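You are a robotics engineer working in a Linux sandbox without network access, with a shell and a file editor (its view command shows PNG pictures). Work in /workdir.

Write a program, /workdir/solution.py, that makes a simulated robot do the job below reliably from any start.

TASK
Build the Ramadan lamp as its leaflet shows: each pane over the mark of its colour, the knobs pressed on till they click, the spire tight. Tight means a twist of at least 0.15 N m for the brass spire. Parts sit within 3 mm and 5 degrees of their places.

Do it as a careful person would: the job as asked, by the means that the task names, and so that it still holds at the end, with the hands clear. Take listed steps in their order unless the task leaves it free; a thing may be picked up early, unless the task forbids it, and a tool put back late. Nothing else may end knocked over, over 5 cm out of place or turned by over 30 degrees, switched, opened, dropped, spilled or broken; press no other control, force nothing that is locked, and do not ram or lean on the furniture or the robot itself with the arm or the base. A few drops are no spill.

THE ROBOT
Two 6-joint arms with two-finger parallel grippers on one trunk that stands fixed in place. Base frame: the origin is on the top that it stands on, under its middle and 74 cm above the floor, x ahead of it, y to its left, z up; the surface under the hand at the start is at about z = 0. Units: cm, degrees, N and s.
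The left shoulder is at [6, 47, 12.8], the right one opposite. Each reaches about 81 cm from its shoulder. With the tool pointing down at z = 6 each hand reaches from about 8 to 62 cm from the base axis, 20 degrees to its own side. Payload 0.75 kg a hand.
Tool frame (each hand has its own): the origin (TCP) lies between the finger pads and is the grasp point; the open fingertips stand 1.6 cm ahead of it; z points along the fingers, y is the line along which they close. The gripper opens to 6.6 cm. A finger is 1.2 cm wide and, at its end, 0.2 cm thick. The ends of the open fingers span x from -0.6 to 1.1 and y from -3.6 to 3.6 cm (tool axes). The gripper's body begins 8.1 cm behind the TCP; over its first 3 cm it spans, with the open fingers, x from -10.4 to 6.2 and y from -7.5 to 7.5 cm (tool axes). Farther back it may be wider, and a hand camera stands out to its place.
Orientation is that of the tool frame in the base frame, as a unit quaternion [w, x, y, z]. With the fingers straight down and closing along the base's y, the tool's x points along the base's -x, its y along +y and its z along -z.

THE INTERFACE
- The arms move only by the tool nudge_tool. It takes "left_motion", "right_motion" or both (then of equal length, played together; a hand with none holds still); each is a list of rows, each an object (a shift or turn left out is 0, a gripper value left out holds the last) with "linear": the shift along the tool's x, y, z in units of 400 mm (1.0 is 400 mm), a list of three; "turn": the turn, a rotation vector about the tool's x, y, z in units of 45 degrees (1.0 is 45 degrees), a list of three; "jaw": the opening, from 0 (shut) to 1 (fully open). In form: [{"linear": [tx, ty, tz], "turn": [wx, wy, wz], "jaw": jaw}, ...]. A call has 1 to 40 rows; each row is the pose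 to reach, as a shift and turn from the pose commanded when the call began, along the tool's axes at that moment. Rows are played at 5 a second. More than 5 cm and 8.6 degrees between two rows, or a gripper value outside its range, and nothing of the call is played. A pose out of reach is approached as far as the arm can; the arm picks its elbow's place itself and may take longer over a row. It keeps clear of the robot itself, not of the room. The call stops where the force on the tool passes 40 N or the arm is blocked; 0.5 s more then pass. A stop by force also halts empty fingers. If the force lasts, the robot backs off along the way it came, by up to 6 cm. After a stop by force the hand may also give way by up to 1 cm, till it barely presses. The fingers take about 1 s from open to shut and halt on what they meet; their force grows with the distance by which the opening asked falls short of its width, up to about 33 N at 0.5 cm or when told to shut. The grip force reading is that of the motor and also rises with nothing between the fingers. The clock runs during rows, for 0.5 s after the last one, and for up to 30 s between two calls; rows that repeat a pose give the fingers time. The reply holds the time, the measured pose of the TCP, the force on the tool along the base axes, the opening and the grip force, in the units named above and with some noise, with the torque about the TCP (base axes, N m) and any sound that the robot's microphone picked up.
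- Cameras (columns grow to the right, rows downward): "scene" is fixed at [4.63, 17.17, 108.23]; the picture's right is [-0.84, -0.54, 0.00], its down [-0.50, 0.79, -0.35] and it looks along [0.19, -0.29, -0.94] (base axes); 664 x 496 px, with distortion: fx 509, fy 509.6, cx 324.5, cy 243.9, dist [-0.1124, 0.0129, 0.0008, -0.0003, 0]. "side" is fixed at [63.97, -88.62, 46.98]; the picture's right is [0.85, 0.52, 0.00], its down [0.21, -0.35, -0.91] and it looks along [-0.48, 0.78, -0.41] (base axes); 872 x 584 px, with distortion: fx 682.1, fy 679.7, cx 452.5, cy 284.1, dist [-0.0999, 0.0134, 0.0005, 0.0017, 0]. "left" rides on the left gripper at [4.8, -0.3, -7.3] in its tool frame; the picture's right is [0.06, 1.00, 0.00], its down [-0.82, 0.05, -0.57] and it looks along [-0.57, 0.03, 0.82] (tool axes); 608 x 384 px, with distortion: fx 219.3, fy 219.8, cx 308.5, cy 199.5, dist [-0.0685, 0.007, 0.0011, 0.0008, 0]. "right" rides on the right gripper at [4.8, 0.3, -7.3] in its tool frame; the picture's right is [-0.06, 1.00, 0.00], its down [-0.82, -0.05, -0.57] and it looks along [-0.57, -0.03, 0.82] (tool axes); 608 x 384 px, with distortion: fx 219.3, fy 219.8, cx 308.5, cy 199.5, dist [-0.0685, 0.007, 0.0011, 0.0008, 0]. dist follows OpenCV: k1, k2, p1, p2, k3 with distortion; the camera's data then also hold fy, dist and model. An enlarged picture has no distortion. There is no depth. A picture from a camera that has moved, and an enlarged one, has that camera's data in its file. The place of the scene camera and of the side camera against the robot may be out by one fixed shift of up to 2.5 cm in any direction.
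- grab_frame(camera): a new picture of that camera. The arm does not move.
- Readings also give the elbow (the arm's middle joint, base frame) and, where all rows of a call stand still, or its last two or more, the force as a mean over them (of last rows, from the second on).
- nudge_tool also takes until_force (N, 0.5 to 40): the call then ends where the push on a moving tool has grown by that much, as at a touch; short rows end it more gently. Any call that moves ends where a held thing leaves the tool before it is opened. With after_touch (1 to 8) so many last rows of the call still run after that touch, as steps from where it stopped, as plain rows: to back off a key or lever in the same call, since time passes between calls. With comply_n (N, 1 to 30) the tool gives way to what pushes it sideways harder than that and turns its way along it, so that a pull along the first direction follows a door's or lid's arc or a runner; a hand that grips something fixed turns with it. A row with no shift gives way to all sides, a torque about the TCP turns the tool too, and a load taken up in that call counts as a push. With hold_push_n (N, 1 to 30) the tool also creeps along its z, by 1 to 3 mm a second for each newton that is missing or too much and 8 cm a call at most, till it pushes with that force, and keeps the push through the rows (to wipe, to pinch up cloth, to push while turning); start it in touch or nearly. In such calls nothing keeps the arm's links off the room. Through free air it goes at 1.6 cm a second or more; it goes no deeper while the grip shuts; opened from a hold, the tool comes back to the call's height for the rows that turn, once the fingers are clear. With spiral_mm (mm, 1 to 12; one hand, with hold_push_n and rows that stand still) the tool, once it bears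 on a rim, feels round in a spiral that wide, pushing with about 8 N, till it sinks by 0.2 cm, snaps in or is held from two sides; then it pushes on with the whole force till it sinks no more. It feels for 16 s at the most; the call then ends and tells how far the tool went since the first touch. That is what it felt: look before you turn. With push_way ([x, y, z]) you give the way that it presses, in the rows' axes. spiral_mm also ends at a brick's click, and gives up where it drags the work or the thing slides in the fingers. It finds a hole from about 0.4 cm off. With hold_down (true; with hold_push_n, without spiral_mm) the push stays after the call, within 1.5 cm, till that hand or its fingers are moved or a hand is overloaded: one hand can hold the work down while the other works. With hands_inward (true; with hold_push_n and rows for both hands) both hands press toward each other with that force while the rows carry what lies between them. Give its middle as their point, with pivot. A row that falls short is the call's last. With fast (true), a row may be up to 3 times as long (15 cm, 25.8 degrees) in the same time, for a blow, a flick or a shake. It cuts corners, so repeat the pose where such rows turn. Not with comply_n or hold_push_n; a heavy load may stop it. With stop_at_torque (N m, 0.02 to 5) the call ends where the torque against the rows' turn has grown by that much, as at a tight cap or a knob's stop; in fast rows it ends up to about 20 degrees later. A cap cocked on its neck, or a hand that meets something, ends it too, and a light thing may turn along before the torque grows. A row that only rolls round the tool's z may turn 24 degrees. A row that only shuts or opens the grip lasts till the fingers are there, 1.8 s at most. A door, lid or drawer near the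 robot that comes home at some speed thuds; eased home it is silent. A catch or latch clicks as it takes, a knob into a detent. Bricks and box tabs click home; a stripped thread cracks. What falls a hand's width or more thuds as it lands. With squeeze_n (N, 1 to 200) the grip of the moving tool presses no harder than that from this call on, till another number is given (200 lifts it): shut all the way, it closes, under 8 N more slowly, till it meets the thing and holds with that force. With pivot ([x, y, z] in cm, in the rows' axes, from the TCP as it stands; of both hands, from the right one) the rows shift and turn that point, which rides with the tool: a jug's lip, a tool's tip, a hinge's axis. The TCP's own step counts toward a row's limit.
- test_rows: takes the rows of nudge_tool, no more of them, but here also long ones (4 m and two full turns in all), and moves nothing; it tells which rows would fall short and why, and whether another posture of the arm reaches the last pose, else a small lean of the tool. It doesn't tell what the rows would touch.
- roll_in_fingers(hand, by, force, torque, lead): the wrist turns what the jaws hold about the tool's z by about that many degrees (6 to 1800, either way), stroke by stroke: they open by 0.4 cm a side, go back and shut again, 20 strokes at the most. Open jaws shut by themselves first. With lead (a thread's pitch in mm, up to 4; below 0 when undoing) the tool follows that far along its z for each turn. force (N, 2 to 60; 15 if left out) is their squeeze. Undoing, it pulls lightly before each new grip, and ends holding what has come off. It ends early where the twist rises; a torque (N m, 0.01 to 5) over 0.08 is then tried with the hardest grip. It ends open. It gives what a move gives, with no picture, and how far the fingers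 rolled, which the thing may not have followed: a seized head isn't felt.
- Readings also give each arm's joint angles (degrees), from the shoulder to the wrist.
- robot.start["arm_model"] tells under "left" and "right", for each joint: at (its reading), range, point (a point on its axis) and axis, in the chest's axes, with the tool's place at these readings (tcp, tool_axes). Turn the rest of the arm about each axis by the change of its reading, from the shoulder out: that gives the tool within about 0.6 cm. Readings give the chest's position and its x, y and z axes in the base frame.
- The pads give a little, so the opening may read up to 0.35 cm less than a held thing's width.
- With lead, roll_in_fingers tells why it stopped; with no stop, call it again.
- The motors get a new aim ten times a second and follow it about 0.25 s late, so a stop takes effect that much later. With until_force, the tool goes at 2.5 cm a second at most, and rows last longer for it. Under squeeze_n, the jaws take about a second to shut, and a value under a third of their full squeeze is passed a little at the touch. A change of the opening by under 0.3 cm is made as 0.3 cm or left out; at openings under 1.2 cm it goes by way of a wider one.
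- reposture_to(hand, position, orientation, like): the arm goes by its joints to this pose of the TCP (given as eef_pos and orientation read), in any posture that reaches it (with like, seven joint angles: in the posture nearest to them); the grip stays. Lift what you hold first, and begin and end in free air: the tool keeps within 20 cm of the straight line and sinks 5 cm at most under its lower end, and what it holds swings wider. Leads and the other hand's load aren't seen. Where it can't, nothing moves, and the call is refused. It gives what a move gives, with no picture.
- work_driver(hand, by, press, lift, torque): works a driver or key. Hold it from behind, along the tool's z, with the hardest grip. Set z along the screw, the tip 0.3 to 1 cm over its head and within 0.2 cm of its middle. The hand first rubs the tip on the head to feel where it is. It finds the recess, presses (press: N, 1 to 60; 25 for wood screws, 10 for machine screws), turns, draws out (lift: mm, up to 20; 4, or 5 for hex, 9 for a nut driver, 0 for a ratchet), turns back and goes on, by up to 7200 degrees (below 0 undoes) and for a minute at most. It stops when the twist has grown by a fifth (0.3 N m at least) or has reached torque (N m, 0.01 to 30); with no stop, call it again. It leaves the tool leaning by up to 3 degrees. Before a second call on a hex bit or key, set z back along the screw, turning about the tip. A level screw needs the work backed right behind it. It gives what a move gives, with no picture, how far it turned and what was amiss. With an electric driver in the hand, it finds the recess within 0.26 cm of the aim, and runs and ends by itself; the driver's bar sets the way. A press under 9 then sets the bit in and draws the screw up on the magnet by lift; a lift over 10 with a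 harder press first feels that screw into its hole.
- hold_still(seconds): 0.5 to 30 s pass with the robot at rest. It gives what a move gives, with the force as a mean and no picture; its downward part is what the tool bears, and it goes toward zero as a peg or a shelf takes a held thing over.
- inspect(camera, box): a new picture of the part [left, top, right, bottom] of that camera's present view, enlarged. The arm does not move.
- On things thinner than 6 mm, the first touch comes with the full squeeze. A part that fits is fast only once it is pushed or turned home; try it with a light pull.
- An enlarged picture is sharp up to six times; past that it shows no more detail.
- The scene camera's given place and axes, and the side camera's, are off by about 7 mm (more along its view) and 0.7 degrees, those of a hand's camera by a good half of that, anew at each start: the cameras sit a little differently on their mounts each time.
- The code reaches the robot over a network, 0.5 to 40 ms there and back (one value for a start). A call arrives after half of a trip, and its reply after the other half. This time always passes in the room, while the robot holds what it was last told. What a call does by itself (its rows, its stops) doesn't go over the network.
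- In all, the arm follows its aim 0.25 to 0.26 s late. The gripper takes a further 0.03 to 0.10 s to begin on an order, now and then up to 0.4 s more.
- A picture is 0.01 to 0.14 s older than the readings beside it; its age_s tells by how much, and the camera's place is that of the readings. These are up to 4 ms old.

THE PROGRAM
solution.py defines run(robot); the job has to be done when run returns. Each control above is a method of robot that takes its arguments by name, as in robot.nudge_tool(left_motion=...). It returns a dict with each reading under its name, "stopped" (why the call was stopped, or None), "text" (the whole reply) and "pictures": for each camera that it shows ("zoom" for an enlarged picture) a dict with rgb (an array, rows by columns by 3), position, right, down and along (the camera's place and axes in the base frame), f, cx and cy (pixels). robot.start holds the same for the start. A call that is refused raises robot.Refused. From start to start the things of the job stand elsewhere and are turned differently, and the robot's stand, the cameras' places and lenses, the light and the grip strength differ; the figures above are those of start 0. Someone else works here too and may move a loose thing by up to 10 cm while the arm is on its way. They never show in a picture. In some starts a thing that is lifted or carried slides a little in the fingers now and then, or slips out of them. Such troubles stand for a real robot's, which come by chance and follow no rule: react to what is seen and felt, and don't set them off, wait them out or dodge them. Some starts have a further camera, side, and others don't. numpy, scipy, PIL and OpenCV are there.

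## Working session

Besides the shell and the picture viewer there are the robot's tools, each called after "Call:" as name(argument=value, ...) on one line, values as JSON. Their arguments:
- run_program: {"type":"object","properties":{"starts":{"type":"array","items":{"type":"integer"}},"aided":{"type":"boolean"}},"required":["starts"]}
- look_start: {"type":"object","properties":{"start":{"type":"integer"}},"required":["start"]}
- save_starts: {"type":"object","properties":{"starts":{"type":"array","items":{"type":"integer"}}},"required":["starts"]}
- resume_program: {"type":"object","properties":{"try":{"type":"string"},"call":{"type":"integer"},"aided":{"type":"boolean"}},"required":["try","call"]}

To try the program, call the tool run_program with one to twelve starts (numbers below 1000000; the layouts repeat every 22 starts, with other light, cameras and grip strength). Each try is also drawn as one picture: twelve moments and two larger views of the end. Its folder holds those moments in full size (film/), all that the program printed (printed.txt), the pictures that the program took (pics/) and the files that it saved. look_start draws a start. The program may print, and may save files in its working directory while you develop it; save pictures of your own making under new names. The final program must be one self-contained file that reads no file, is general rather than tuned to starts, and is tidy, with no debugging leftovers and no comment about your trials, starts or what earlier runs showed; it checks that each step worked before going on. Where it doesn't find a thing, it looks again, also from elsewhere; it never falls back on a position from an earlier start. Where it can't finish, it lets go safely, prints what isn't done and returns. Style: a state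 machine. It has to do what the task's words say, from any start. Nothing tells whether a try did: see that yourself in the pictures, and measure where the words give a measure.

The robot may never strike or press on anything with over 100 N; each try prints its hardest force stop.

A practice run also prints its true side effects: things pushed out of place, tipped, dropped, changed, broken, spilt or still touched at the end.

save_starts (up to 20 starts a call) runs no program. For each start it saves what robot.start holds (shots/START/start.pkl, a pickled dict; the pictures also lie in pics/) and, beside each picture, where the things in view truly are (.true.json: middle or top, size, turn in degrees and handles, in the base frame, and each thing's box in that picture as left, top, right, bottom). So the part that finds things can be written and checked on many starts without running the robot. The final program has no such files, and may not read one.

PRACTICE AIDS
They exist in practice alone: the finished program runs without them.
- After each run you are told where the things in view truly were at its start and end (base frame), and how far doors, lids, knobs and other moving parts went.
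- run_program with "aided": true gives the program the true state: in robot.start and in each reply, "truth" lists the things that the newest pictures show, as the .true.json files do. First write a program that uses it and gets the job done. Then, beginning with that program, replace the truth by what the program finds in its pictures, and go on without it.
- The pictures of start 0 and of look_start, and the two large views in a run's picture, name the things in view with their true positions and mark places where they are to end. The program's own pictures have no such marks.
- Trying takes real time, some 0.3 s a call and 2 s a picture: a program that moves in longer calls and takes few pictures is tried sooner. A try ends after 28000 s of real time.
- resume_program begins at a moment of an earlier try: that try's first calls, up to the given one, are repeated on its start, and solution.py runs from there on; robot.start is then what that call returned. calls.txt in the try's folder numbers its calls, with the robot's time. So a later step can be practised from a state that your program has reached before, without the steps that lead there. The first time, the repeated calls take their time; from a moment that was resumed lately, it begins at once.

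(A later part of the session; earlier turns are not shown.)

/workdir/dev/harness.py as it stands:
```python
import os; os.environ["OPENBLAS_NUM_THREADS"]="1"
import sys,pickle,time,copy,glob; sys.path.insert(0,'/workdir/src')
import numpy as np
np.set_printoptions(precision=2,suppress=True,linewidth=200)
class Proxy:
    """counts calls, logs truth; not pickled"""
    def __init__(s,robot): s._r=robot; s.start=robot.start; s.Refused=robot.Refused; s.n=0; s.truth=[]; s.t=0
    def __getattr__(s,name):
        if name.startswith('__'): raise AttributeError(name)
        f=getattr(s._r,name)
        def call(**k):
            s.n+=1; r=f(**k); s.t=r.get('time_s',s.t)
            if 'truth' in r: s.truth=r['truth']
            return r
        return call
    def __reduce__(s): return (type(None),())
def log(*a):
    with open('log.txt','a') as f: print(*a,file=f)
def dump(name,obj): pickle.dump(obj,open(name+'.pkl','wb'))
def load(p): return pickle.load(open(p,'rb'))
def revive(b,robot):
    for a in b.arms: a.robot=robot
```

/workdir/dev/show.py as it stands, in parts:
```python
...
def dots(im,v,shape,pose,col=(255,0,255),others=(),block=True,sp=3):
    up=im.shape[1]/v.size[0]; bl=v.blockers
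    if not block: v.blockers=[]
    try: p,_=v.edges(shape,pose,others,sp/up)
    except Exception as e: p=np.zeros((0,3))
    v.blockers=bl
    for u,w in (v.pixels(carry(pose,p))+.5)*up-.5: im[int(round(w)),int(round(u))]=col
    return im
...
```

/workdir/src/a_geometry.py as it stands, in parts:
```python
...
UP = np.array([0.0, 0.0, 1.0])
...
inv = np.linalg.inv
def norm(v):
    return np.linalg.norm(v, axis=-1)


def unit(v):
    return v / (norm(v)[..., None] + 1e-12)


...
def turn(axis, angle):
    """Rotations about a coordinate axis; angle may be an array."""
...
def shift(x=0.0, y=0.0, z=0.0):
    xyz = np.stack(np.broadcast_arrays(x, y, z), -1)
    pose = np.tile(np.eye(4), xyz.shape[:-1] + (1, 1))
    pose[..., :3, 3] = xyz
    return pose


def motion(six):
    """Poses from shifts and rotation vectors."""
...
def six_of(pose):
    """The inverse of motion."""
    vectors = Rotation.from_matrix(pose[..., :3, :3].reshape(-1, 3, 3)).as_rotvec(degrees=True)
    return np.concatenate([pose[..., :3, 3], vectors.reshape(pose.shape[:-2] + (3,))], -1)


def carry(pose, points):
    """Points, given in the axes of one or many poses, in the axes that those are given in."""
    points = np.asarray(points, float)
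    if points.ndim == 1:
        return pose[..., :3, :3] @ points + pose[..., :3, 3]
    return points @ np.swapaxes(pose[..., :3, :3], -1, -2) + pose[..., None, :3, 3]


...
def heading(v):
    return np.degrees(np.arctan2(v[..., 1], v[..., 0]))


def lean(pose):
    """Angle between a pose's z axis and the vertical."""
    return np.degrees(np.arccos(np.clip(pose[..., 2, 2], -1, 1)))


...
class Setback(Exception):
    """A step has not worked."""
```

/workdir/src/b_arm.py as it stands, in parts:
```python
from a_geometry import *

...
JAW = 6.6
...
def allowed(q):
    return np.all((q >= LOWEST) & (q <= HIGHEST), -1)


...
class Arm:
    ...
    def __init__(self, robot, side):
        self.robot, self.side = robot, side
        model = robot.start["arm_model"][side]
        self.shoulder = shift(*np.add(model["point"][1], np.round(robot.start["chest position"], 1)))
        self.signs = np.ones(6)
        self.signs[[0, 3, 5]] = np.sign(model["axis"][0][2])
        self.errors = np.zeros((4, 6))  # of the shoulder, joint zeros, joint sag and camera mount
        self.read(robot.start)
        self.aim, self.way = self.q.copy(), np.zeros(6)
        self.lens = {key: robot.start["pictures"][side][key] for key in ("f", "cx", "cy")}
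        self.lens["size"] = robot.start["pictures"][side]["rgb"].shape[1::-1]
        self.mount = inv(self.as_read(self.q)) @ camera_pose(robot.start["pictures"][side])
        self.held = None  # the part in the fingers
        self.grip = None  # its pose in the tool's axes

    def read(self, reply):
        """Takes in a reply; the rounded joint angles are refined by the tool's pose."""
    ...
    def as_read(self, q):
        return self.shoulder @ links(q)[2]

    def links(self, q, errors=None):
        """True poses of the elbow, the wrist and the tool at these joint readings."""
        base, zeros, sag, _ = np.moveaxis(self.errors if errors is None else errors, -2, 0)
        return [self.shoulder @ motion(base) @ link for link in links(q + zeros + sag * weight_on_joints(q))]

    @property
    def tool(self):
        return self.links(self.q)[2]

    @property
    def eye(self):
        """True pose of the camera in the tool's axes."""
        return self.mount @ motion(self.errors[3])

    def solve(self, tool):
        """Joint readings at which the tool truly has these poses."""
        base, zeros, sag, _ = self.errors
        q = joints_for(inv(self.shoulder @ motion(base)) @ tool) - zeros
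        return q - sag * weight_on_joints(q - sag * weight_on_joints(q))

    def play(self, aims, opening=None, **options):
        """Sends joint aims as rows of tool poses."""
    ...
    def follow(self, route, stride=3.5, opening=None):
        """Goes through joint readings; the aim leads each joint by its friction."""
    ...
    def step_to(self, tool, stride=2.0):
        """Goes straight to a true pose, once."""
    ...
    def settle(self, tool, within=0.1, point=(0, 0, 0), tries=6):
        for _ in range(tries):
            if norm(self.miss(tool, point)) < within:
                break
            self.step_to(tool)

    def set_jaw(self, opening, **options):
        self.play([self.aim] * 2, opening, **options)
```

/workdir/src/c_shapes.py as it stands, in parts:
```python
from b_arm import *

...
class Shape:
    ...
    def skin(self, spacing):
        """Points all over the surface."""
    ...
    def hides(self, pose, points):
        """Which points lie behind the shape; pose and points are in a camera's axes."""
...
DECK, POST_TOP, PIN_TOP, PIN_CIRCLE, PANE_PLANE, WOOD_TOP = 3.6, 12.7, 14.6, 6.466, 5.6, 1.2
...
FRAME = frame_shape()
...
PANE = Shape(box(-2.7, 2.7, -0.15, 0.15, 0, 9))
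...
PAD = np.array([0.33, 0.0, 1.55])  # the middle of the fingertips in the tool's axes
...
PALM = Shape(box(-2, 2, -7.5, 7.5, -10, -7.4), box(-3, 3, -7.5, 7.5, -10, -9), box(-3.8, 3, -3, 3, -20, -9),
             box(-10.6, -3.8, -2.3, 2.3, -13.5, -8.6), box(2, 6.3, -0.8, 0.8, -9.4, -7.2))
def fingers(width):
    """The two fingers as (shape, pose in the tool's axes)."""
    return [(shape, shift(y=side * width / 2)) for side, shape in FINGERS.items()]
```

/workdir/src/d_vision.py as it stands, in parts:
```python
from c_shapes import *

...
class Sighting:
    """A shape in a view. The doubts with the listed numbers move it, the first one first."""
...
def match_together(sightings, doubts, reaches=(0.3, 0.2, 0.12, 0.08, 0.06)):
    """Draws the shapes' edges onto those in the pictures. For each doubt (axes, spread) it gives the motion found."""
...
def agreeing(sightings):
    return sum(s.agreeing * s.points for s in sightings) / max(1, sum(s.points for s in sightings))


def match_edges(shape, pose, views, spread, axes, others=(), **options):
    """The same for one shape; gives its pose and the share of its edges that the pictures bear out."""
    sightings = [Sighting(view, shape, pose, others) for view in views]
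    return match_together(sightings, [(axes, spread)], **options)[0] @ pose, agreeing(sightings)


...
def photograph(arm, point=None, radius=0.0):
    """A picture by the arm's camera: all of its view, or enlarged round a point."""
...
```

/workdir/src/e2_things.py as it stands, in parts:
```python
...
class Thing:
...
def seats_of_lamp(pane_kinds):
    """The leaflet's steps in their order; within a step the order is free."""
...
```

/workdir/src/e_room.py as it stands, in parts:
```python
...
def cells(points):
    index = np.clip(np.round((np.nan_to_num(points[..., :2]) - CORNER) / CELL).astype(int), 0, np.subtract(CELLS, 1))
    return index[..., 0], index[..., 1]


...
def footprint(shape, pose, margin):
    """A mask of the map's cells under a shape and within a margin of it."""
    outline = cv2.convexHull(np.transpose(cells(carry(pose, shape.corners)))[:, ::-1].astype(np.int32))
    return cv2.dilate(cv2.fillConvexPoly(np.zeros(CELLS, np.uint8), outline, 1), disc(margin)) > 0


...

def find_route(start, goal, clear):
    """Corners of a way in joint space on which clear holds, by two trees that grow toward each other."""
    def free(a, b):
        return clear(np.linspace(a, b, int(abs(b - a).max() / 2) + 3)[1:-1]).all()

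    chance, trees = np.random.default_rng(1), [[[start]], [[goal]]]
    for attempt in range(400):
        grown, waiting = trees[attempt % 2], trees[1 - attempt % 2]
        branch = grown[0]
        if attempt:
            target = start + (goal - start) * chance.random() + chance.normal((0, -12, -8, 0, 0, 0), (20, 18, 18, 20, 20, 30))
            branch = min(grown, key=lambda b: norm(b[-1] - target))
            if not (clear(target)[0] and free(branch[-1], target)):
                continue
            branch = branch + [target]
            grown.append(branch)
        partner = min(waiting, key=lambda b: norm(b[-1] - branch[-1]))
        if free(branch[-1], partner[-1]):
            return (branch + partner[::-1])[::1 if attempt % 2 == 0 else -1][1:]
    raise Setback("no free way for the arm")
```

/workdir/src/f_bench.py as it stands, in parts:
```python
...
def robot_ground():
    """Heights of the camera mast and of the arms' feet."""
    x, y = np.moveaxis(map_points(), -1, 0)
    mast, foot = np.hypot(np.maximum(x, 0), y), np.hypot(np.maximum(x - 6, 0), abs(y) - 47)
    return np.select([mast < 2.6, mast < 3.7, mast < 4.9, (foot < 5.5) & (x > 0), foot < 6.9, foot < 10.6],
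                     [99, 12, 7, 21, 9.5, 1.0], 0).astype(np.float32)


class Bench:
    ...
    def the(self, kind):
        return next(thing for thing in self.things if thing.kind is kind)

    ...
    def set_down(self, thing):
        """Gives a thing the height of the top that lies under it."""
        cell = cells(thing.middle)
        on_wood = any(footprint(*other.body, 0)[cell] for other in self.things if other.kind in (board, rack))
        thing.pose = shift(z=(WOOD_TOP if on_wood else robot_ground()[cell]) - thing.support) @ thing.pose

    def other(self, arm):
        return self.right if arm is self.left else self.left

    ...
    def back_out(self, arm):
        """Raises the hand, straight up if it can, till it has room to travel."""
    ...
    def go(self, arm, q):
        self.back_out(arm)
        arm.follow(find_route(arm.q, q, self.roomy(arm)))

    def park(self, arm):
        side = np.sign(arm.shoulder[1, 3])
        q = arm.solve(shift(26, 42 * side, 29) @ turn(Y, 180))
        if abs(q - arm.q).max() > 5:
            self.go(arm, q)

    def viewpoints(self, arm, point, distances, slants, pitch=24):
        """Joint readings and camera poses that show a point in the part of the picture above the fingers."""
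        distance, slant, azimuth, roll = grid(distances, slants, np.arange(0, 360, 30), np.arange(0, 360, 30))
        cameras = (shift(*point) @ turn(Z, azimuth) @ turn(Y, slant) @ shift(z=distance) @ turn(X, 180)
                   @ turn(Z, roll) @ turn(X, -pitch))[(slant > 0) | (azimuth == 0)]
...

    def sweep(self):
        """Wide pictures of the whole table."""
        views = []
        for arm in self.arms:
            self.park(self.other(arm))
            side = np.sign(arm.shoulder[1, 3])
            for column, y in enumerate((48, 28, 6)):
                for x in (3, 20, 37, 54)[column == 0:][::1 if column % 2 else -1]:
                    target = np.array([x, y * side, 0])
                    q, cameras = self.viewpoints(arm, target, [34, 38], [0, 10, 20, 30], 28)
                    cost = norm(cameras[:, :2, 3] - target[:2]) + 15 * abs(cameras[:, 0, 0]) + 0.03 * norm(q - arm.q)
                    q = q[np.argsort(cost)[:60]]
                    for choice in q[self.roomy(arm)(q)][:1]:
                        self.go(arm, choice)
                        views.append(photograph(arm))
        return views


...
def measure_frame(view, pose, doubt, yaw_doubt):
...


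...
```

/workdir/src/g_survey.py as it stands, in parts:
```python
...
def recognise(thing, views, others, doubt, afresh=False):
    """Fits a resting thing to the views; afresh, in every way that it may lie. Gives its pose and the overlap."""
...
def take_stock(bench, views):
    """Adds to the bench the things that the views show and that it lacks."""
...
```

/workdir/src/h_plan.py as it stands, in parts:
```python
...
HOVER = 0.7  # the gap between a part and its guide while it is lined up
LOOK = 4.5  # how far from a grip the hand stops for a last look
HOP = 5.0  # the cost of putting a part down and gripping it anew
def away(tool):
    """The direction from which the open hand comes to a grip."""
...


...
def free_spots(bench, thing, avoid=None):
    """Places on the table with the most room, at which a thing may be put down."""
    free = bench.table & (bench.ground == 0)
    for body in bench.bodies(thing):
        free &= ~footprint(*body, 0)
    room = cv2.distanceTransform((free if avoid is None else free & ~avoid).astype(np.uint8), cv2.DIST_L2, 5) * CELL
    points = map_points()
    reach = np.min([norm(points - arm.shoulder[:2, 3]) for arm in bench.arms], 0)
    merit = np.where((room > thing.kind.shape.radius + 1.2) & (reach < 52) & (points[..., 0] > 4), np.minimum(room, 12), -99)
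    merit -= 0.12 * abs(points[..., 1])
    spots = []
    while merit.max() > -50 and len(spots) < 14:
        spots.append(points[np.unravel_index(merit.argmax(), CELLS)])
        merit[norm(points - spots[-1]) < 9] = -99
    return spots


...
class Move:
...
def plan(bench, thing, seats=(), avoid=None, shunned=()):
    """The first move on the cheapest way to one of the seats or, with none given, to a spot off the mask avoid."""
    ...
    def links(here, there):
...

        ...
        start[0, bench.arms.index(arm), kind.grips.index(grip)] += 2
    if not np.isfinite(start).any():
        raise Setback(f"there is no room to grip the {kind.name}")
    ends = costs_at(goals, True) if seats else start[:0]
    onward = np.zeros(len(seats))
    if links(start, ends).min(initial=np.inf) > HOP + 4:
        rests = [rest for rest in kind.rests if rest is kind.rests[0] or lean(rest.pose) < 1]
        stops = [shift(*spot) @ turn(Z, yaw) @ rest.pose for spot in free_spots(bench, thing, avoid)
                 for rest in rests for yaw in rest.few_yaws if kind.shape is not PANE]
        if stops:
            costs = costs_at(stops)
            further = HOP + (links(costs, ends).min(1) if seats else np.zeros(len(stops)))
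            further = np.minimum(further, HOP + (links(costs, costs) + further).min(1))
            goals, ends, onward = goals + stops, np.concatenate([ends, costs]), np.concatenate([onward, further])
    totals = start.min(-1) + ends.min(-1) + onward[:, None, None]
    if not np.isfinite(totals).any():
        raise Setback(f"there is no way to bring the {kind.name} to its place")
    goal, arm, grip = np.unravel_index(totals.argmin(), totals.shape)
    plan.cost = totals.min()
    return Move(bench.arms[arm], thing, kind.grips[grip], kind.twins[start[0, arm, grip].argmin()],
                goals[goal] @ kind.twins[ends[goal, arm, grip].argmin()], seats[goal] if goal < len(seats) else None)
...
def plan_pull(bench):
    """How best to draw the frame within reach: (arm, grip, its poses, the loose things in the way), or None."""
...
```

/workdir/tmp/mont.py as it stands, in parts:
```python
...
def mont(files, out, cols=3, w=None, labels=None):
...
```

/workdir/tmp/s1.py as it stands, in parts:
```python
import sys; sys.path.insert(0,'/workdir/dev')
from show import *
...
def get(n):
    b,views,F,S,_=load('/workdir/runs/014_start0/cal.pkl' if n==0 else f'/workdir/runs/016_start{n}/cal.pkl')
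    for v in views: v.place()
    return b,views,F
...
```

```bash
cd /workdir; python - <<'E'
p='src/e_room.py'; s=open(p).read()
a=s.index('def find_route(')
s=s[:a]+'''def find_route(starts, goals, clear):
    """Corners of a way in joint space on which clear holds. starts and goals hold the two ends, each followed by
    places above it; failing a way over those, two trees grow toward each other."""
    def free(a, b):
        return clear(np.linspace(a, b, int(abs(b - a).max() / 1.5) + 3)[1:-1]).all()

    start, goal, chance = starts[0], goals[0], np.random.default_rng()
    if free(start, goal):
        return [goal]
    trees = [[[ends[0]]] + [[ends[0], q] for q in ends[1:] if clear(q)[0] and free(ends[0], q)] for ends in (starts, goals)]
    for out, home in sorted(itertools.product(*trees), key=lambda pair: sum(norm(b[-1] - b[0]) for b in pair))[1:]:
        if free(out[-1], home[-1]):
            return (out + home[::-1])[1:]
    for attempt in range(600):
        grown, waiting = trees[attempt % 2], trees[1 - attempt % 2]
        target = start + (goal - start) * chance.random() + chance.normal((0, -12, -8, 0, 0, 0), (20, 18, 18, 20, 20, 30))
        branch = min(grown, key=lambda b: norm(b[-1] - target))
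        target = branch[-1] + (target - branch[-1]) * chance.choice([0.25, 1])
        if clear(target)[0] and free(branch[-1], target):
            grown.append(branch + [target])
            partner = min(waiting, key=lambda b: norm(b[-1] - target))
            if free(target, partner[-1]):
                return (grown[-1] + partner[::-1])[::1 if attempt % 2 == 0 else -1][1:]
    raise Setback("no free way for the arm")
'''
open(p,'w').write(s)
p='src/f_bench.py'; s=open(p).read()
s=s.replace('''        arm.follow(find_route(arm.q, q, self.roomy(arm)))
''','''        ends = [[end, *arm.solve(shift(z=[4, 9, 15]) @ arm.links(end)[2])] for end in (arm.q, q)]
        arm.follow(find_route(*ends, self.roomy(arm)))

    def come_to(self, arm, tool, way, distance):
        """Brings the hand to a distance from a pose, travelling the last of it along the way toward that pose."""
        poses = shift(*np.outer(way, distance + np.arange(0, 22, 0.5))) @ tool
        q = arm.solve(poses)
        good = self.roomy(arm)(q) & np.logical_and.accumulate(allowed(q))
        if not good.any():
            raise Setback("no room for the hand to come in")
        first = good.argmax()
        first += first > 0 and good[first + 1:first + 2].any()
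        self.go(arm, q[first])
        arm.settle(poses[first], 0.25, tries=2)
        if first:
            arm.step_to(poses[0], 1.0)
''')
s=s.replace('''    def sweep(self):''','''    def face(self, arm, thing, distances, slants, liking=lambda ways: 0):
        """Moves a camera to where it sees most of a thing; liking rates the directions from the thing to it."""
        q, cameras = self.viewpoints(arm, thing.middle, distances, slants)
        places, place = np.unique(cameras[:, :3, 3].round(2), axis=0, return_inverse=True)
        points = carry(thing.pose, thing.kind.shape.skin(thing.kind.shape.radius / 2))
        blockers = self.bodies(thing) + self.other(arm).bodies
        hidden = np.array([np.any([shape.hides(shift(*-eye) @ pose, points - eye) for shape, pose in blockers], 0).mean()
                           for eye in places])
        rays = cameras[:, :3, 3] - thing.middle
        cost = 4 * hidden[place.ravel()] + norm(rays) / 15 + norm(q - arm.q) / 500 - liking(unit(rays))
        roomy = self.roomy(arm)
        for batch in np.array_split(q[np.argsort(cost)], len(q) // 60 + 1):
            for choice in batch[roomy(batch)][:1]:
                return self.go(arm, choice)
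        raise Setback(f"the {arm.side} camera cannot face the {thing.kind.name}")

    def sweep(self):''')
open(p,'w').write(s)
p='src/b_arm.py'; s=open(p).read()
s=s.replace('''    def set_jaw(self''','''    def feed(self, tool, way=UP, point=PAD, step=0.15, push=0.4, steer=True, beyond=0.0):
        """Goes to a pose from the side way, in short steps, and up to beyond past it. With steer it keeps a point
        on its line, else it leaves that to a guide. It ends where it trails its aim by push; gives the distance left."""
        self.lead = 0.0
        for _ in range(150):
            miss = self.miss(tool, point)
            left, aside = miss @ way, miss - (miss @ way) * way
            if left < 0.04 - beyond or self.lead > push:
                break
            ahead = min(step, left + beyond + 0.02) * (0.35 if steer and norm(aside) > 0.13 else 1)
            goal = shift(*0.4 * aside + (left - ahead) * way) @ tool if steer else shift(*-ahead * way) @ self.tool
            self.step_to(goal, 1.0)
            self.lead += self.miss(goal, point) @ way
        return left

    def ease(self, way=UP):
        """Takes back the push that feed has built up."""
        if self.lead > 0.1:
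            self.play([self.aim + self.solve(shift(*self.lead * way) @ self.tool) - self.solve(self.tool)])
        self.lead = 0.0

    def set_jaw(self''')
s=s.replace("self.aim, self.way = self.q.copy(), np.zeros(6)\n        self.lens","self.aim, self.way, self.lead = self.q.copy(), np.zeros(6), 0.0\n        self.lens")
s=s.replace('''    @property
    def eye(self):''','''    @property
    def bodies(self):
        """The hand as (shape, pose)."""
        tool = self.tool
        return [(PALM, tool)] + [(shape, tool @ pose) for shape, pose in fingers(self.width)]

    @property
    def eye(self):''')
s=s.replace('from a_geometry import *','from c_shapes import *')
open(p,'w').write(s)
p='src/c_shapes.py'; s=open(p).read()
s=s.replace('from b_arm import *','from a_geometry import *'); open(p,'w').write(s)
p='src/d_vision.py'; s=open(p).read()
s=s.replace('from c_shapes import *','from b_arm import *'); open(p,'w').write(s)
p='src/h_plan.py'; s=open(p).read()
s=s.replace('''np.minimum(room, 12), -99)
    merit -= 0.12 * abs(points[..., 1])''','''np.minimum(room, 10), -99)
    merit -= 0.12 * norm(points - (24, 0))''')
s=s.replace('''            further = HOP + (links(costs, ends).min(1) if seats else np.zeros(len(stops)))
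''','''            further = HOP + norm(np.array(stops)[:, :2, 3] - (24, 0)) / 25 + (links(costs, ends).min(1) if seats else 0)
''')
s=s.replace("for rest in rests for yaw in rest.few_yaws if","for rest in rests for yaw in rest.few_yaws if")
open(p,'w').write(s)
E
cat > src/i_skills.py <<'E'
from h_plan import *

# ------------------------------------------------------------------------------- handling the parts

RESTING = np.array([0.15, 0.15, 0.03, 1.0, 1.0, 3.0])  # doubts in cm and degrees: about a thing that rests,
IN_FINGERS = np.array([0.3, 0.05, 0.3, 0.8, 4.0, 1.0])  # about a thing in the fingers, along the tool's axes,
ARM_DOUBT = np.array([0.12, 0.12, 0.12, 0.25, 0.25, 0.3])  # and about where a calibrated arm is


def note(*words):
    pass


class Lost(Setback):
    """A thing is not where it was believed to be."""

    def __init__(self, thing):
        super().__init__(f"the {thing.kind.name} is not where it was")
        self.thing = thing


def locate(bench, arm, thing, doubt, afresh=False):
    """Measures a resting thing with the arm's camera from where that is; gives how far its pose has changed."""
    shape, before = thing.kind.shape, thing.pose
    view = photograph(arm, thing.middle, shape.radius + 1.5 + doubt)
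    others = bench.bodies(thing)
    pose, fits = recognise(thing, [view], others, doubt, afresh)
    thing.pose, share = match_edges(shape, pose, [view], RESTING, shift(*carry(pose, shape.middle)), others)
    note("locate", thing.kind.name, round(fits, 2), round(share, 2), thing.middle, round(lean(thing.pose)), view=view, bodies=[thing.body])
    if fits < (0.3 if shape is PANE else 0.55):
        raise Lost(thing)
    bench.set_down(thing)
    return norm(thing.middle - carry(before, shape.middle))


def examine(bench, thing):
    """A close look at a thing from above, to see where and how it lies."""
    arm = min(bench.arms, key=lambda arm: norm(arm.shoulder[:3, 3] - thing.middle))
    bench.park(bench.other(arm))
    bench.back_out(arm)
    arm.set_jaw(JAW)
    bench.face(arm, thing, thing.kind.shape.radius + np.array([14, 18, 24]), [0, 12, 25, 40], lambda ways: 4 * ways[:, 2])
    locate(bench, arm, thing, 0.8, afresh=thing.kind.shape.radius < 3)


def pick(bench, move):
    arm, thing, grip = move.arm, move.thing, move.grip
    bench.park(bench.other(arm))
    bench.back_out(arm)
    arm.set_jaw(grip.opening)
    thing.pose = thing.pose @ move.twin
    way = away(thing.pose @ grip.pose)
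    bench.come_to(arm, thing.pose @ grip.pose, way, LOOK)
    if locate(bench, arm, thing, 0.4) > 0.8:
        raise Setback(f"the {thing.kind.name} has shifted")
    tool = thing.pose @ grip.pose
    reach = 0.8 + min(carry(thing.pose, thing.kind.shape.corners)[:, 2].max() - carry(tool, PAD)[2], 2.2)
    arm.step_to(shift(*way * (reach + 0.6)) @ tool, 1.2)
    left = arm.feed(tool, way, step=0.3, push=0.45)
    arm.ease(way)
    note("at grip", round(left, 2), arm.miss(tool, PAD), arm.force)
    if left > 0.3:
        raise Setback(f"the fingers do not get down beside the {thing.kind.name}")
    off = six_of(inv(arm.tool) @ tool)
    arm.set_jaw(0)
    note("width", arm.width)
    if not -0.45 < arm.width - grip.width < 0.25 or arm.width < 0.08:
        arm.set_jaw(grip.opening)
        raise Setback(f"the fingers have not got the {thing.kind.name}")
    arm.held, arm.grip = thing, motion(off * (1, 0, 1, 0, 1, 0)) @ inv(grip.pose)
    arm.step_to(shift(z=1.5) @ arm.tool, 0.6)
    bench.back_out(arm)


def let_go(bench, arm, opening):
    arm.ease()
    thing, arm.held = arm.held, None
    thing.pose = arm.tool @ arm.grip
    arm.set_jaw(opening)
    arm.step_to(shift(z=1.2) @ arm.tool, 0.6)


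def put_down(bench, move):
    arm = move.arm
    tool = move.goal @ inv(arm.grip)
    bench.come_to(arm, tool, UP, 1.2)
    left = arm.feed(tool, step=0.2, push=0.3, beyond=0.8)
    note("put", round(left, 2), arm.force)
    let_go(bench, arm, move.grip.opening)
    move.thing.pose = shift(*(move.thing.pose - move.goal)[:2, 3]) @ move.goal
    bench.back_out(arm)


def sight(bench, arm, thing, base, focus, doubt, axes):
    """Measures a part and the lamp under it together, with both cameras and against this arm's reckoning."""
    shape, other = thing.kind.shape, bench.other(arm)
    hands = arm.bodies + other.bodies
    of_part, of_base, close = [], [], []
    for eye, doubts in ((arm, ()), (other, (2,))):
        close.append(photograph(eye, *((thing.middle, shape.radius + 1) if shape.radius > 3 else (focus, 3.2))))
        wide = photograph(eye, (base.middle + focus) / 2, base.kind.shape.radius)
        of_part.append(Sighting(close[-1], shape, thing.pose, bench.bodies(thing) + hands, (0, *doubts)))
        of_base += [Sighting(view, *base.body, bench.bodies(base) + hands, (1, *doubts)) for view in (close[-1], wide)]
    moves = match_together(of_part + of_base, [(axes, doubt), (shift(*focus), ARM_DOUBT * 1.5), (shift(*focus), ARM_DOUBT)],
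                           (0.4, 0.3, 0.2, 0.12, 0.08, 0.06))
    note("sight", thing.kind.name, six_of(inv(axes) @ moves[0] @ axes), carry(moves[1], focus) - focus, carry(moves[2], focus) - focus,
         [(round(float(s.agreeing), 2), int(s.points)) for s in of_part + of_base], sightings=of_part + of_base, moves=moves)
    return moves[0] @ thing.pose, moves[1] @ base.pose, agreeing(of_part), agreeing(of_base)


def fit(bench, move):
    """Lines the held part up over its seat, feeds it in and lets it go."""
    arm, thing, seat = move.arm, move.thing, move.seat
    base = bench.the(seat.base)
    place = inv(base.pose) @ move.goal
    bench.come_to(arm, move.goal @ inv(arm.grip), UP, seat.entry + HOVER)
    thing.pose = arm.tool @ arm.grip
    across = arm.tool[:3, 1]
    bench.other(arm).set_jaw(JAW)
    bench.face(bench.other(arm), thing, thing.kind.shape.radius + np.array([15, 20, 26, 33]), [50, 65, 80],
               lambda ways: np.minimum(abs(ways @ across), 0.8) - ways[:, 2])
    for attempt in range(4):
        thing.pose = arm.tool @ arm.grip
        mouth = carry(base.pose @ place, (0, 0, seat.entry))
        pose, guide, seen, lamp_seen = sight(bench, arm, thing, base, mouth + UP, IN_FINGERS, arm.tool @ shift(*PAD - (0, 0, 0.6)))
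        arm.grip = inv(arm.tool) @ pose
        tool, foot = guide @ place @ inv(arm.grip), arm.grip[:3, 3]
        arm.step_to(shift(z=seat.entry + HOVER) @ tool, 0.6)
        arm.feed(shift(z=seat.entry + 0.1) @ tool, point=foot)
        note("over", arm.miss(tool, foot), arm.force)
        left = arm.feed(shift(z=max(seat.entry - 0.7, 0)) @ tool, point=foot, steer=False, push=0.55)
        note("in", round(left, 2), round(arm.lead, 2), arm.miss(tool, foot), arm.force)
        if left < 0.25:
            break
        arm.ease()
        arm.step_to(shift(z=seat.entry + HOVER) @ tool, 0.6)
    else:
        raise Setback(f"the {thing.kind.name} does not go in")
    left = arm.feed(tool, point=foot, step=0.4, steer=False, push=0.6, beyond=0.4)
    note("home", round(left, 2), round(arm.lead, 2), arm.miss(tool, foot), arm.force)
    let_go(bench, arm, move.grip.opening)
    thing.pose, seat.thing = base.pose @ place, thing
    bench.back_out(arm)


def pull_frame(bench, arm, grip, poses):
    """Slides the frame along the table by one post."""
    lamp = bench.the(frame)
    bench.park(bench.other(arm))
    bench.back_out(arm)
    arm.set_jaw(3.0)
    bench.come_to(arm, poses[0] @ grip, UP, 6)
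    arm.step_to(shift(z=3.8) @ poses[0] @ grip, 1.0)
    if arm.feed(poses[0] @ grip, step=0.5, push=0.5) > 0.5:
        raise Setback("the fingers do not get round the post")
    arm.set_jaw(0)
    note("post", arm.width)
    for pose in poses[2::2][:-1].tolist() + [poses[-1]]:
        arm.step_to(np.array(pose) @ grip, 0.7)
        note("pull", arm.miss(np.array(pose) @ grip, PAD), arm.force, arm.width)
    pose = arm.tool @ inv(grip)
    lamp.pose = shift(*pose[:2, 3]) @ turn(Z, heading(pose[:3, 0])) @ inv(poses[0]) @ lamp.pose
    arm.set_jaw(3.6)
    bench.back_out(arm)
E
python - <<'E'
p='/workdir/src/f_bench.py'; s=open(p).read()
a=s.index('        cell = cells(thing.middle)'); b=s.index('    def other(')
s=s[:a]+'''        cell = cells(thing.middle)
        on_wood = any(footprint(*other.body, 0)[cell] for other in self.things if other.kind in (board, rack))
        top = WOOD_TOP if on_wood else min(self.ground[cell], WOOD_TOP) if thing.kind is collar else robot_ground()[cell]
        thing.pose = shift(z=top - thing.support) @ thing.pose

'''+s[b:]
open(p,'w').write(s)
E
cat >> dev/harness.py <<'E'
def noter(robot,pics=True):
    """replacement for note(): logs words and writes overlay pictures"""
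    import cv2
    from show import bgr,dots,mont
    def note(*a,view=None,bodies=(),sightings=None,moves=None):
        log('%d %ds'%(robot.n,robot.t),*a)
        if not pics: return
        if view is not None:
            im=bgr(view)
            for s,p in bodies: dots(im,view,s,p)
            cv2.imwrite('n%04d.jpg'%robot.n,im)
        if sightings:
            ims={}
            for s in sightings:
                p=s.pose
                for d in s.doubts: p=moves[d]@p
                dots(ims.setdefault(id(s.view),bgr(s.view)),s.view,s.shape,p,(255,0,255) if s.doubts[0]==0 else (255,255,0),s.others,sp=4)
            mont(list(ims.values()),'n%04d.jpg'%robot.n,len(ims),500)
            dump('s%04d'%robot.n,(sightings,moves))
    return note
E
cat > solution.py <<'E'
import sys; sys.path.insert(0,'/workdir/dev')
from harness import *
import i_skills
from i_skills import *
def run(robot):
    robot=Proxy(robot); robot.n=77; note=i_skills.note=noter(robot)
    b,views,F,S,_=load('/workdir/runs/014_start0/cal.pkl'); revive(b,robot)
    for v in views: v.place()
    for a in b.arms: a.lead=0
    b.table=None; b.things=[Thing(frame,F)]; take_stock(b,views)
    while True:
        r=plan_pull(b)
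        if not r: break
        arm,g,poses,hit=r
        if hit:
            examine(b,hit[0]); m=plan(b,hit[0],avoid=np.any([footprint(FRAME,p,3) for p in poses[::2]],0)); pick(b,m); put_down(b,m)
        else:
            pull_frame(b,arm,g,poses); L=b.the(frame); note('frame',six_of(L.pose)); arm.set_jaw(JAW)
            b.face(arm,L,[26,32],[15,30]); v=photograph(arm,L.middle,12); p,sh=measure_frame(v,L.pose,1.0,8); L.pose=shift(*p[:2,3])@turn(Z,heading(p[:3,0])); note('frame',six_of(p),sh,view=v,bodies=[L.body])
    steps=seats_of_lamp([red_pane,green_pane]*3)
    dump('c%d'%robot.n,(b,steps))
    t=b.the(candle); examine(b,t); m=plan(b,t,steps[0]); pick(b,m); fit(b,m)
    t=b.the(red_pane); examine(b,t); m=plan(b,t,steps[1][::2]); pick(b,m); fit(b,m)
    dump('c%d'%robot.n,(b,steps))
E
```

```text
(no output)
```

Call:
resume_program(try="014_start0", call=77)

```text
start 0: the program crashed; ended at 354 s after 153 calls; force stops 0; side effects: fan pane is still touched; picture: runs/020_start0/film.png
truly, at the start (base frame, cm): six-sided frame middle [29.8, 0.2, 7.3], turned -79.0 degrees; battery candle middle [42.9, 3.2, 4.3], turned 54.0 degrees; red pane middle [37.0, 36.1, 5.7], turned -6.0 degrees; green pane middle [35.6, 23.6, 5.7], turned -6.0 degrees; red pane middle [36.6, 32.0, 5.7], turned -6.0 degrees; green pane middle [35.2, 19.4, 5.7], turned -6.0 degrees; red pane middle [36.1, 27.8, 5.7], turned -6.0 degrees; green pane middle [34.7, 15.3, 5.7], turned -6.0 degrees; six-sided collar middle [42.2, -23.7, 1.7], turned -95.0 degrees; brass dome middle [38.5, -50.7, 5.9], turned 92.0 degrees; large blue bead middle [23.2, 35.8, 1.1], turned -105.0 degrees; small white bead middle [18.8, 19.7, 0.8], turned 31.0 degrees;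 corner knob middle [11.9, -35.8, 0.6], turned 147.0 degrees; corner knob middle [17.6, 4.9, 0.6], turned -168.0 degrees; corner knob middle [10.7, -19.2, 0.6], turned -5.0 degrees; corner knob middle [32.1, -12.6, 0.6], turned -102.0 degrees
truly, at the end (base frame, cm): six-sided frame middle [22.8, 6.2, 7.3], turned -105.0 degrees; battery candle middle [22.9, 6.2, 7.9], turned 27.0 degrees; red pane middle [18.8, 2.4, 17.9], turned -44.0 degrees; green pane middle [35.6, 23.6, 5.7], turned -6.0 degrees; red pane middle [36.6, 32.0, 5.7], turned -6.0 degrees; green pane middle [35.2, 19.4, 5.7], turned -6.0 degrees; red pane middle [36.1, 27.8, 5.7], turned -6.0 degrees; green pane middle [34.7, 15.3, 5.7], turned -6.0 degrees; six-sided collar middle [42.2, -23.7, 1.7], turned -95.0 degrees; brass dome middle [38.5, -50.7, 5.9], turned 92.0 degrees; large blue bead middle [23.2, 35.8, 1.1], turned -105.0 degrees; small white bead middle [18.8, 19.7, 0.8], turned 31.0 degrees; corner knob middle [11.9, -35.8, 0.6], turned 147.0 degrees; corner knob middle [4.1, 13.3, 0.6], turned 151.0 degrees; corner knob middle [10.7, -19.2, 0.6], turned -5.0 degrees; corner knob middle [32.1, -12.6, 0.6], turned -102.0 degrees
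Traceback (most recent call last):
  File "solution.py", line 23, in run
    t=b.the(red_pane); examine(b,t); m=plan(b,t,steps[1][::2]); pick(b,m); fit(b,m)
                                                                           ~~~^^^^^
  File "/workdir/src/i_skills.py", line 120, in fit
    bench.face(bench.other(arm), thing, thing.kind.shape.radius + np.array([15, 20, 26, 33]), [50, 65, 80],
    ~~~~~~~~~~^^^^^^^^^^^^^^^^^^^^^^^^^^^^^^^^^^^^^^^^^^^^^^^^^^^^^^^^^^^^^^^^^^^^^^^^^^^^^^^^^^^^^^^^^^^^^
  File "/workdir/src/f_bench.py", line 119, in face
    return self.go(arm, choice)
           ~~~~~~~^^^^^^^^^^^^^
  File "/workdir/src/f_bench.py", line 76, in go
    arm.follow(find_route(*ends, self.roomy(arm)))
    ~~~~~~~~~~^^^^^^^^^^^^^^^^^^^^^^^^^^^^^^^^^^^^
  File "/workdir/src/b_arm.py", line 147, in follow
    self.play(np.transpose([np.interp(marks, effort, a) for a in np.transpose(aims)]), opening)
    ~~~~~~~~~^^^^^^^^^^^^^^^^^^^^^^^^^^^^^^^^^^^^^^^^^^^^^^^^^^^^^^^^^^^^^^^^^^^^^^^^^^^^^^^^^^
  File "/workdir/src/b_arm.py", line 130, in play
    raise Setback(f"the {self.side} arm was stopped: {self.reply['stopped'] or 'out of reach'}")
a_geometry.Setback: the right arm was stopped: out of reach
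```

```bash
cd /workdir; d=$(ls -d runs/* | tail -1); echo $d; cat $d/log.txt; ls $d
```

```text
runs/020_start0
80 183s locate knob 0.87 0.71 [17.61  4.85  0.64] 90
83 193s locate knob 0.72 0.89 [17.59  4.89  0.63] 90
95 202s at grip 0.03 [-0.02 -0.    0.03] [-1.5  5.5  3. ]
96 203s width 1.15
111 218s put 0.0 [-0.7  7.2 15.4]
128 238s post 1.44
129 240s pull [ 0.09 -0.33 -0.28] [  7.4 -17.1  -1.4] 1.47
130 242s pull [ 0.11  0.2  -0.26] [  6.4 -15.4  -5.2] 1.44
131 243s pull [ 0.37  0.14 -0.19] [  7.7 -14.8  -8.3] 1.44
132 245s pull [ 0.25  0.29 -0.04] [  7.9 -13.5  -7.9] 1.41
133 247s pull [0.06 0.08 0.01] [  7.2  -9.1 -10.2] 1.41
135 250s frame [22.77  6.    0.    0.    0.   10.79]
138 253s frame [22.78  6.26 -0.02  0.06 -0.02 15.38] 0.7885688907149484
141 256s locate candle 0.87 0.93 [42.85  3.24  4.31] 0
145 264s locate candle 0.83 0.9 [42.8   3.26  4.3 ] 0
166 280s at grip -0.19 [-0.01  0.03 -0.22] [ 5.  -6.7 -0.5]
167 282s width 2.82
178 296s sight candle [ 0.06 -0.1   0.17  0.37  0.27 -0.61] [ 0.01 -0.02 -0.  ] [-0.07 -0.05  0.02] [(0.88, 206), (0.84, 135), (0.79, 815), (0.78, 1062), (0.81, 870), (0.88, 1152)]
184 301s over [-0.04 -0.05  1.34] [-0.2 -0.9  1.4]
191 306s in -0.13 0.14 [ 0.12 -0.07  0.43] [ 1.  -0.1  2.5]
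195 309s home -0.11 0.86 [ 0.19 -0.26 -0.11] [-2.7  5.4 17.6]
204 324s locate red pane 0.89 0.91 [36.89 36.19  5.7 ] 0
207 328s locate red pane 0.61 0.66 [36.97 36.18  5.7 ] 1
221 338s at grip -0.01 [ 0.01 -0.1  -0.01] [1.3 0.1 2.4]
222 340s width 0.19
c138.pkl
calls.txt
film
film.png
log.txt
n0080.jpg
n0083.jpg
n0138.jpg
n0141.jpg
n0145.jpg
n0178.jpg
n0204.jpg
n0207.jpg
pics
printed.txt
s0178.pkl
solution.py
```

```bash
cd /workdir; ls; ls src dev tmp runs; wc -l src/*.py
```

```text
dev
pics
runs
shots
solution.py
src
start0
tmp
dev:
__pycache__
edge.py
fake.py
harness.py
kin.py
shapes.py
show.py
simple.py

runs:
002_start0
003_start0
003_start1
003_start2
003_start3
004_start0
005_start0
006_start0
007_start0
008_start0
009_start0
009_start1
010_start0
010_start1
011_start1
012_start1
013_start0
014_start0
015_start0
016_start1
016_start10
016_start11
016_start2
016_start3
016_start4
016_start5
016_start6
016_start7
016_start8
016_start9
017_start0
018_start0
019_start0
020_start0

src:
__pycache__
a_geometry.py
b_arm.py
c_shapes.py
d_vision.py
e2_things.py
e_room.py
f_bench.py
g_survey.py
h_plan.py
i_skills.py

tmp:
__pycache__
a.png
b.png
ba.py
bench0.pkl
bench1.pkl
bench10.pkl
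bench11.pkl
bench2.pkl
bench3.pkl
bench4.pkl
bench5.pkl
bench6.pkl
bench7.pkl
bench8.pkl
bench9.pkl
c1.py
cal.pkl
cal.py
cal2.py
f1.py
f2.py
f3.py
fr.pkl
fr2.pkl
g1.py
g2.py
g3.py
g4.py
log.txt
ls.py
mont.py
o1.py
o1.txt
o2.py
o2.txt
o3.py
o4.py
p1.py
s1.py
s2.py
s3.py
s4.py
t1.py
  111 src/a_geometry.py
  190 src/b_arm.py
  127 src/c_shapes.py
  241 src/d_vision.py
  130 src/e2_things.py
  117 src/e_room.py
  213 src/f_bench.py
  113 src/g_survey.py
  158 src/h_plan.py
  164 src/i_skills.py
 1564 total
```

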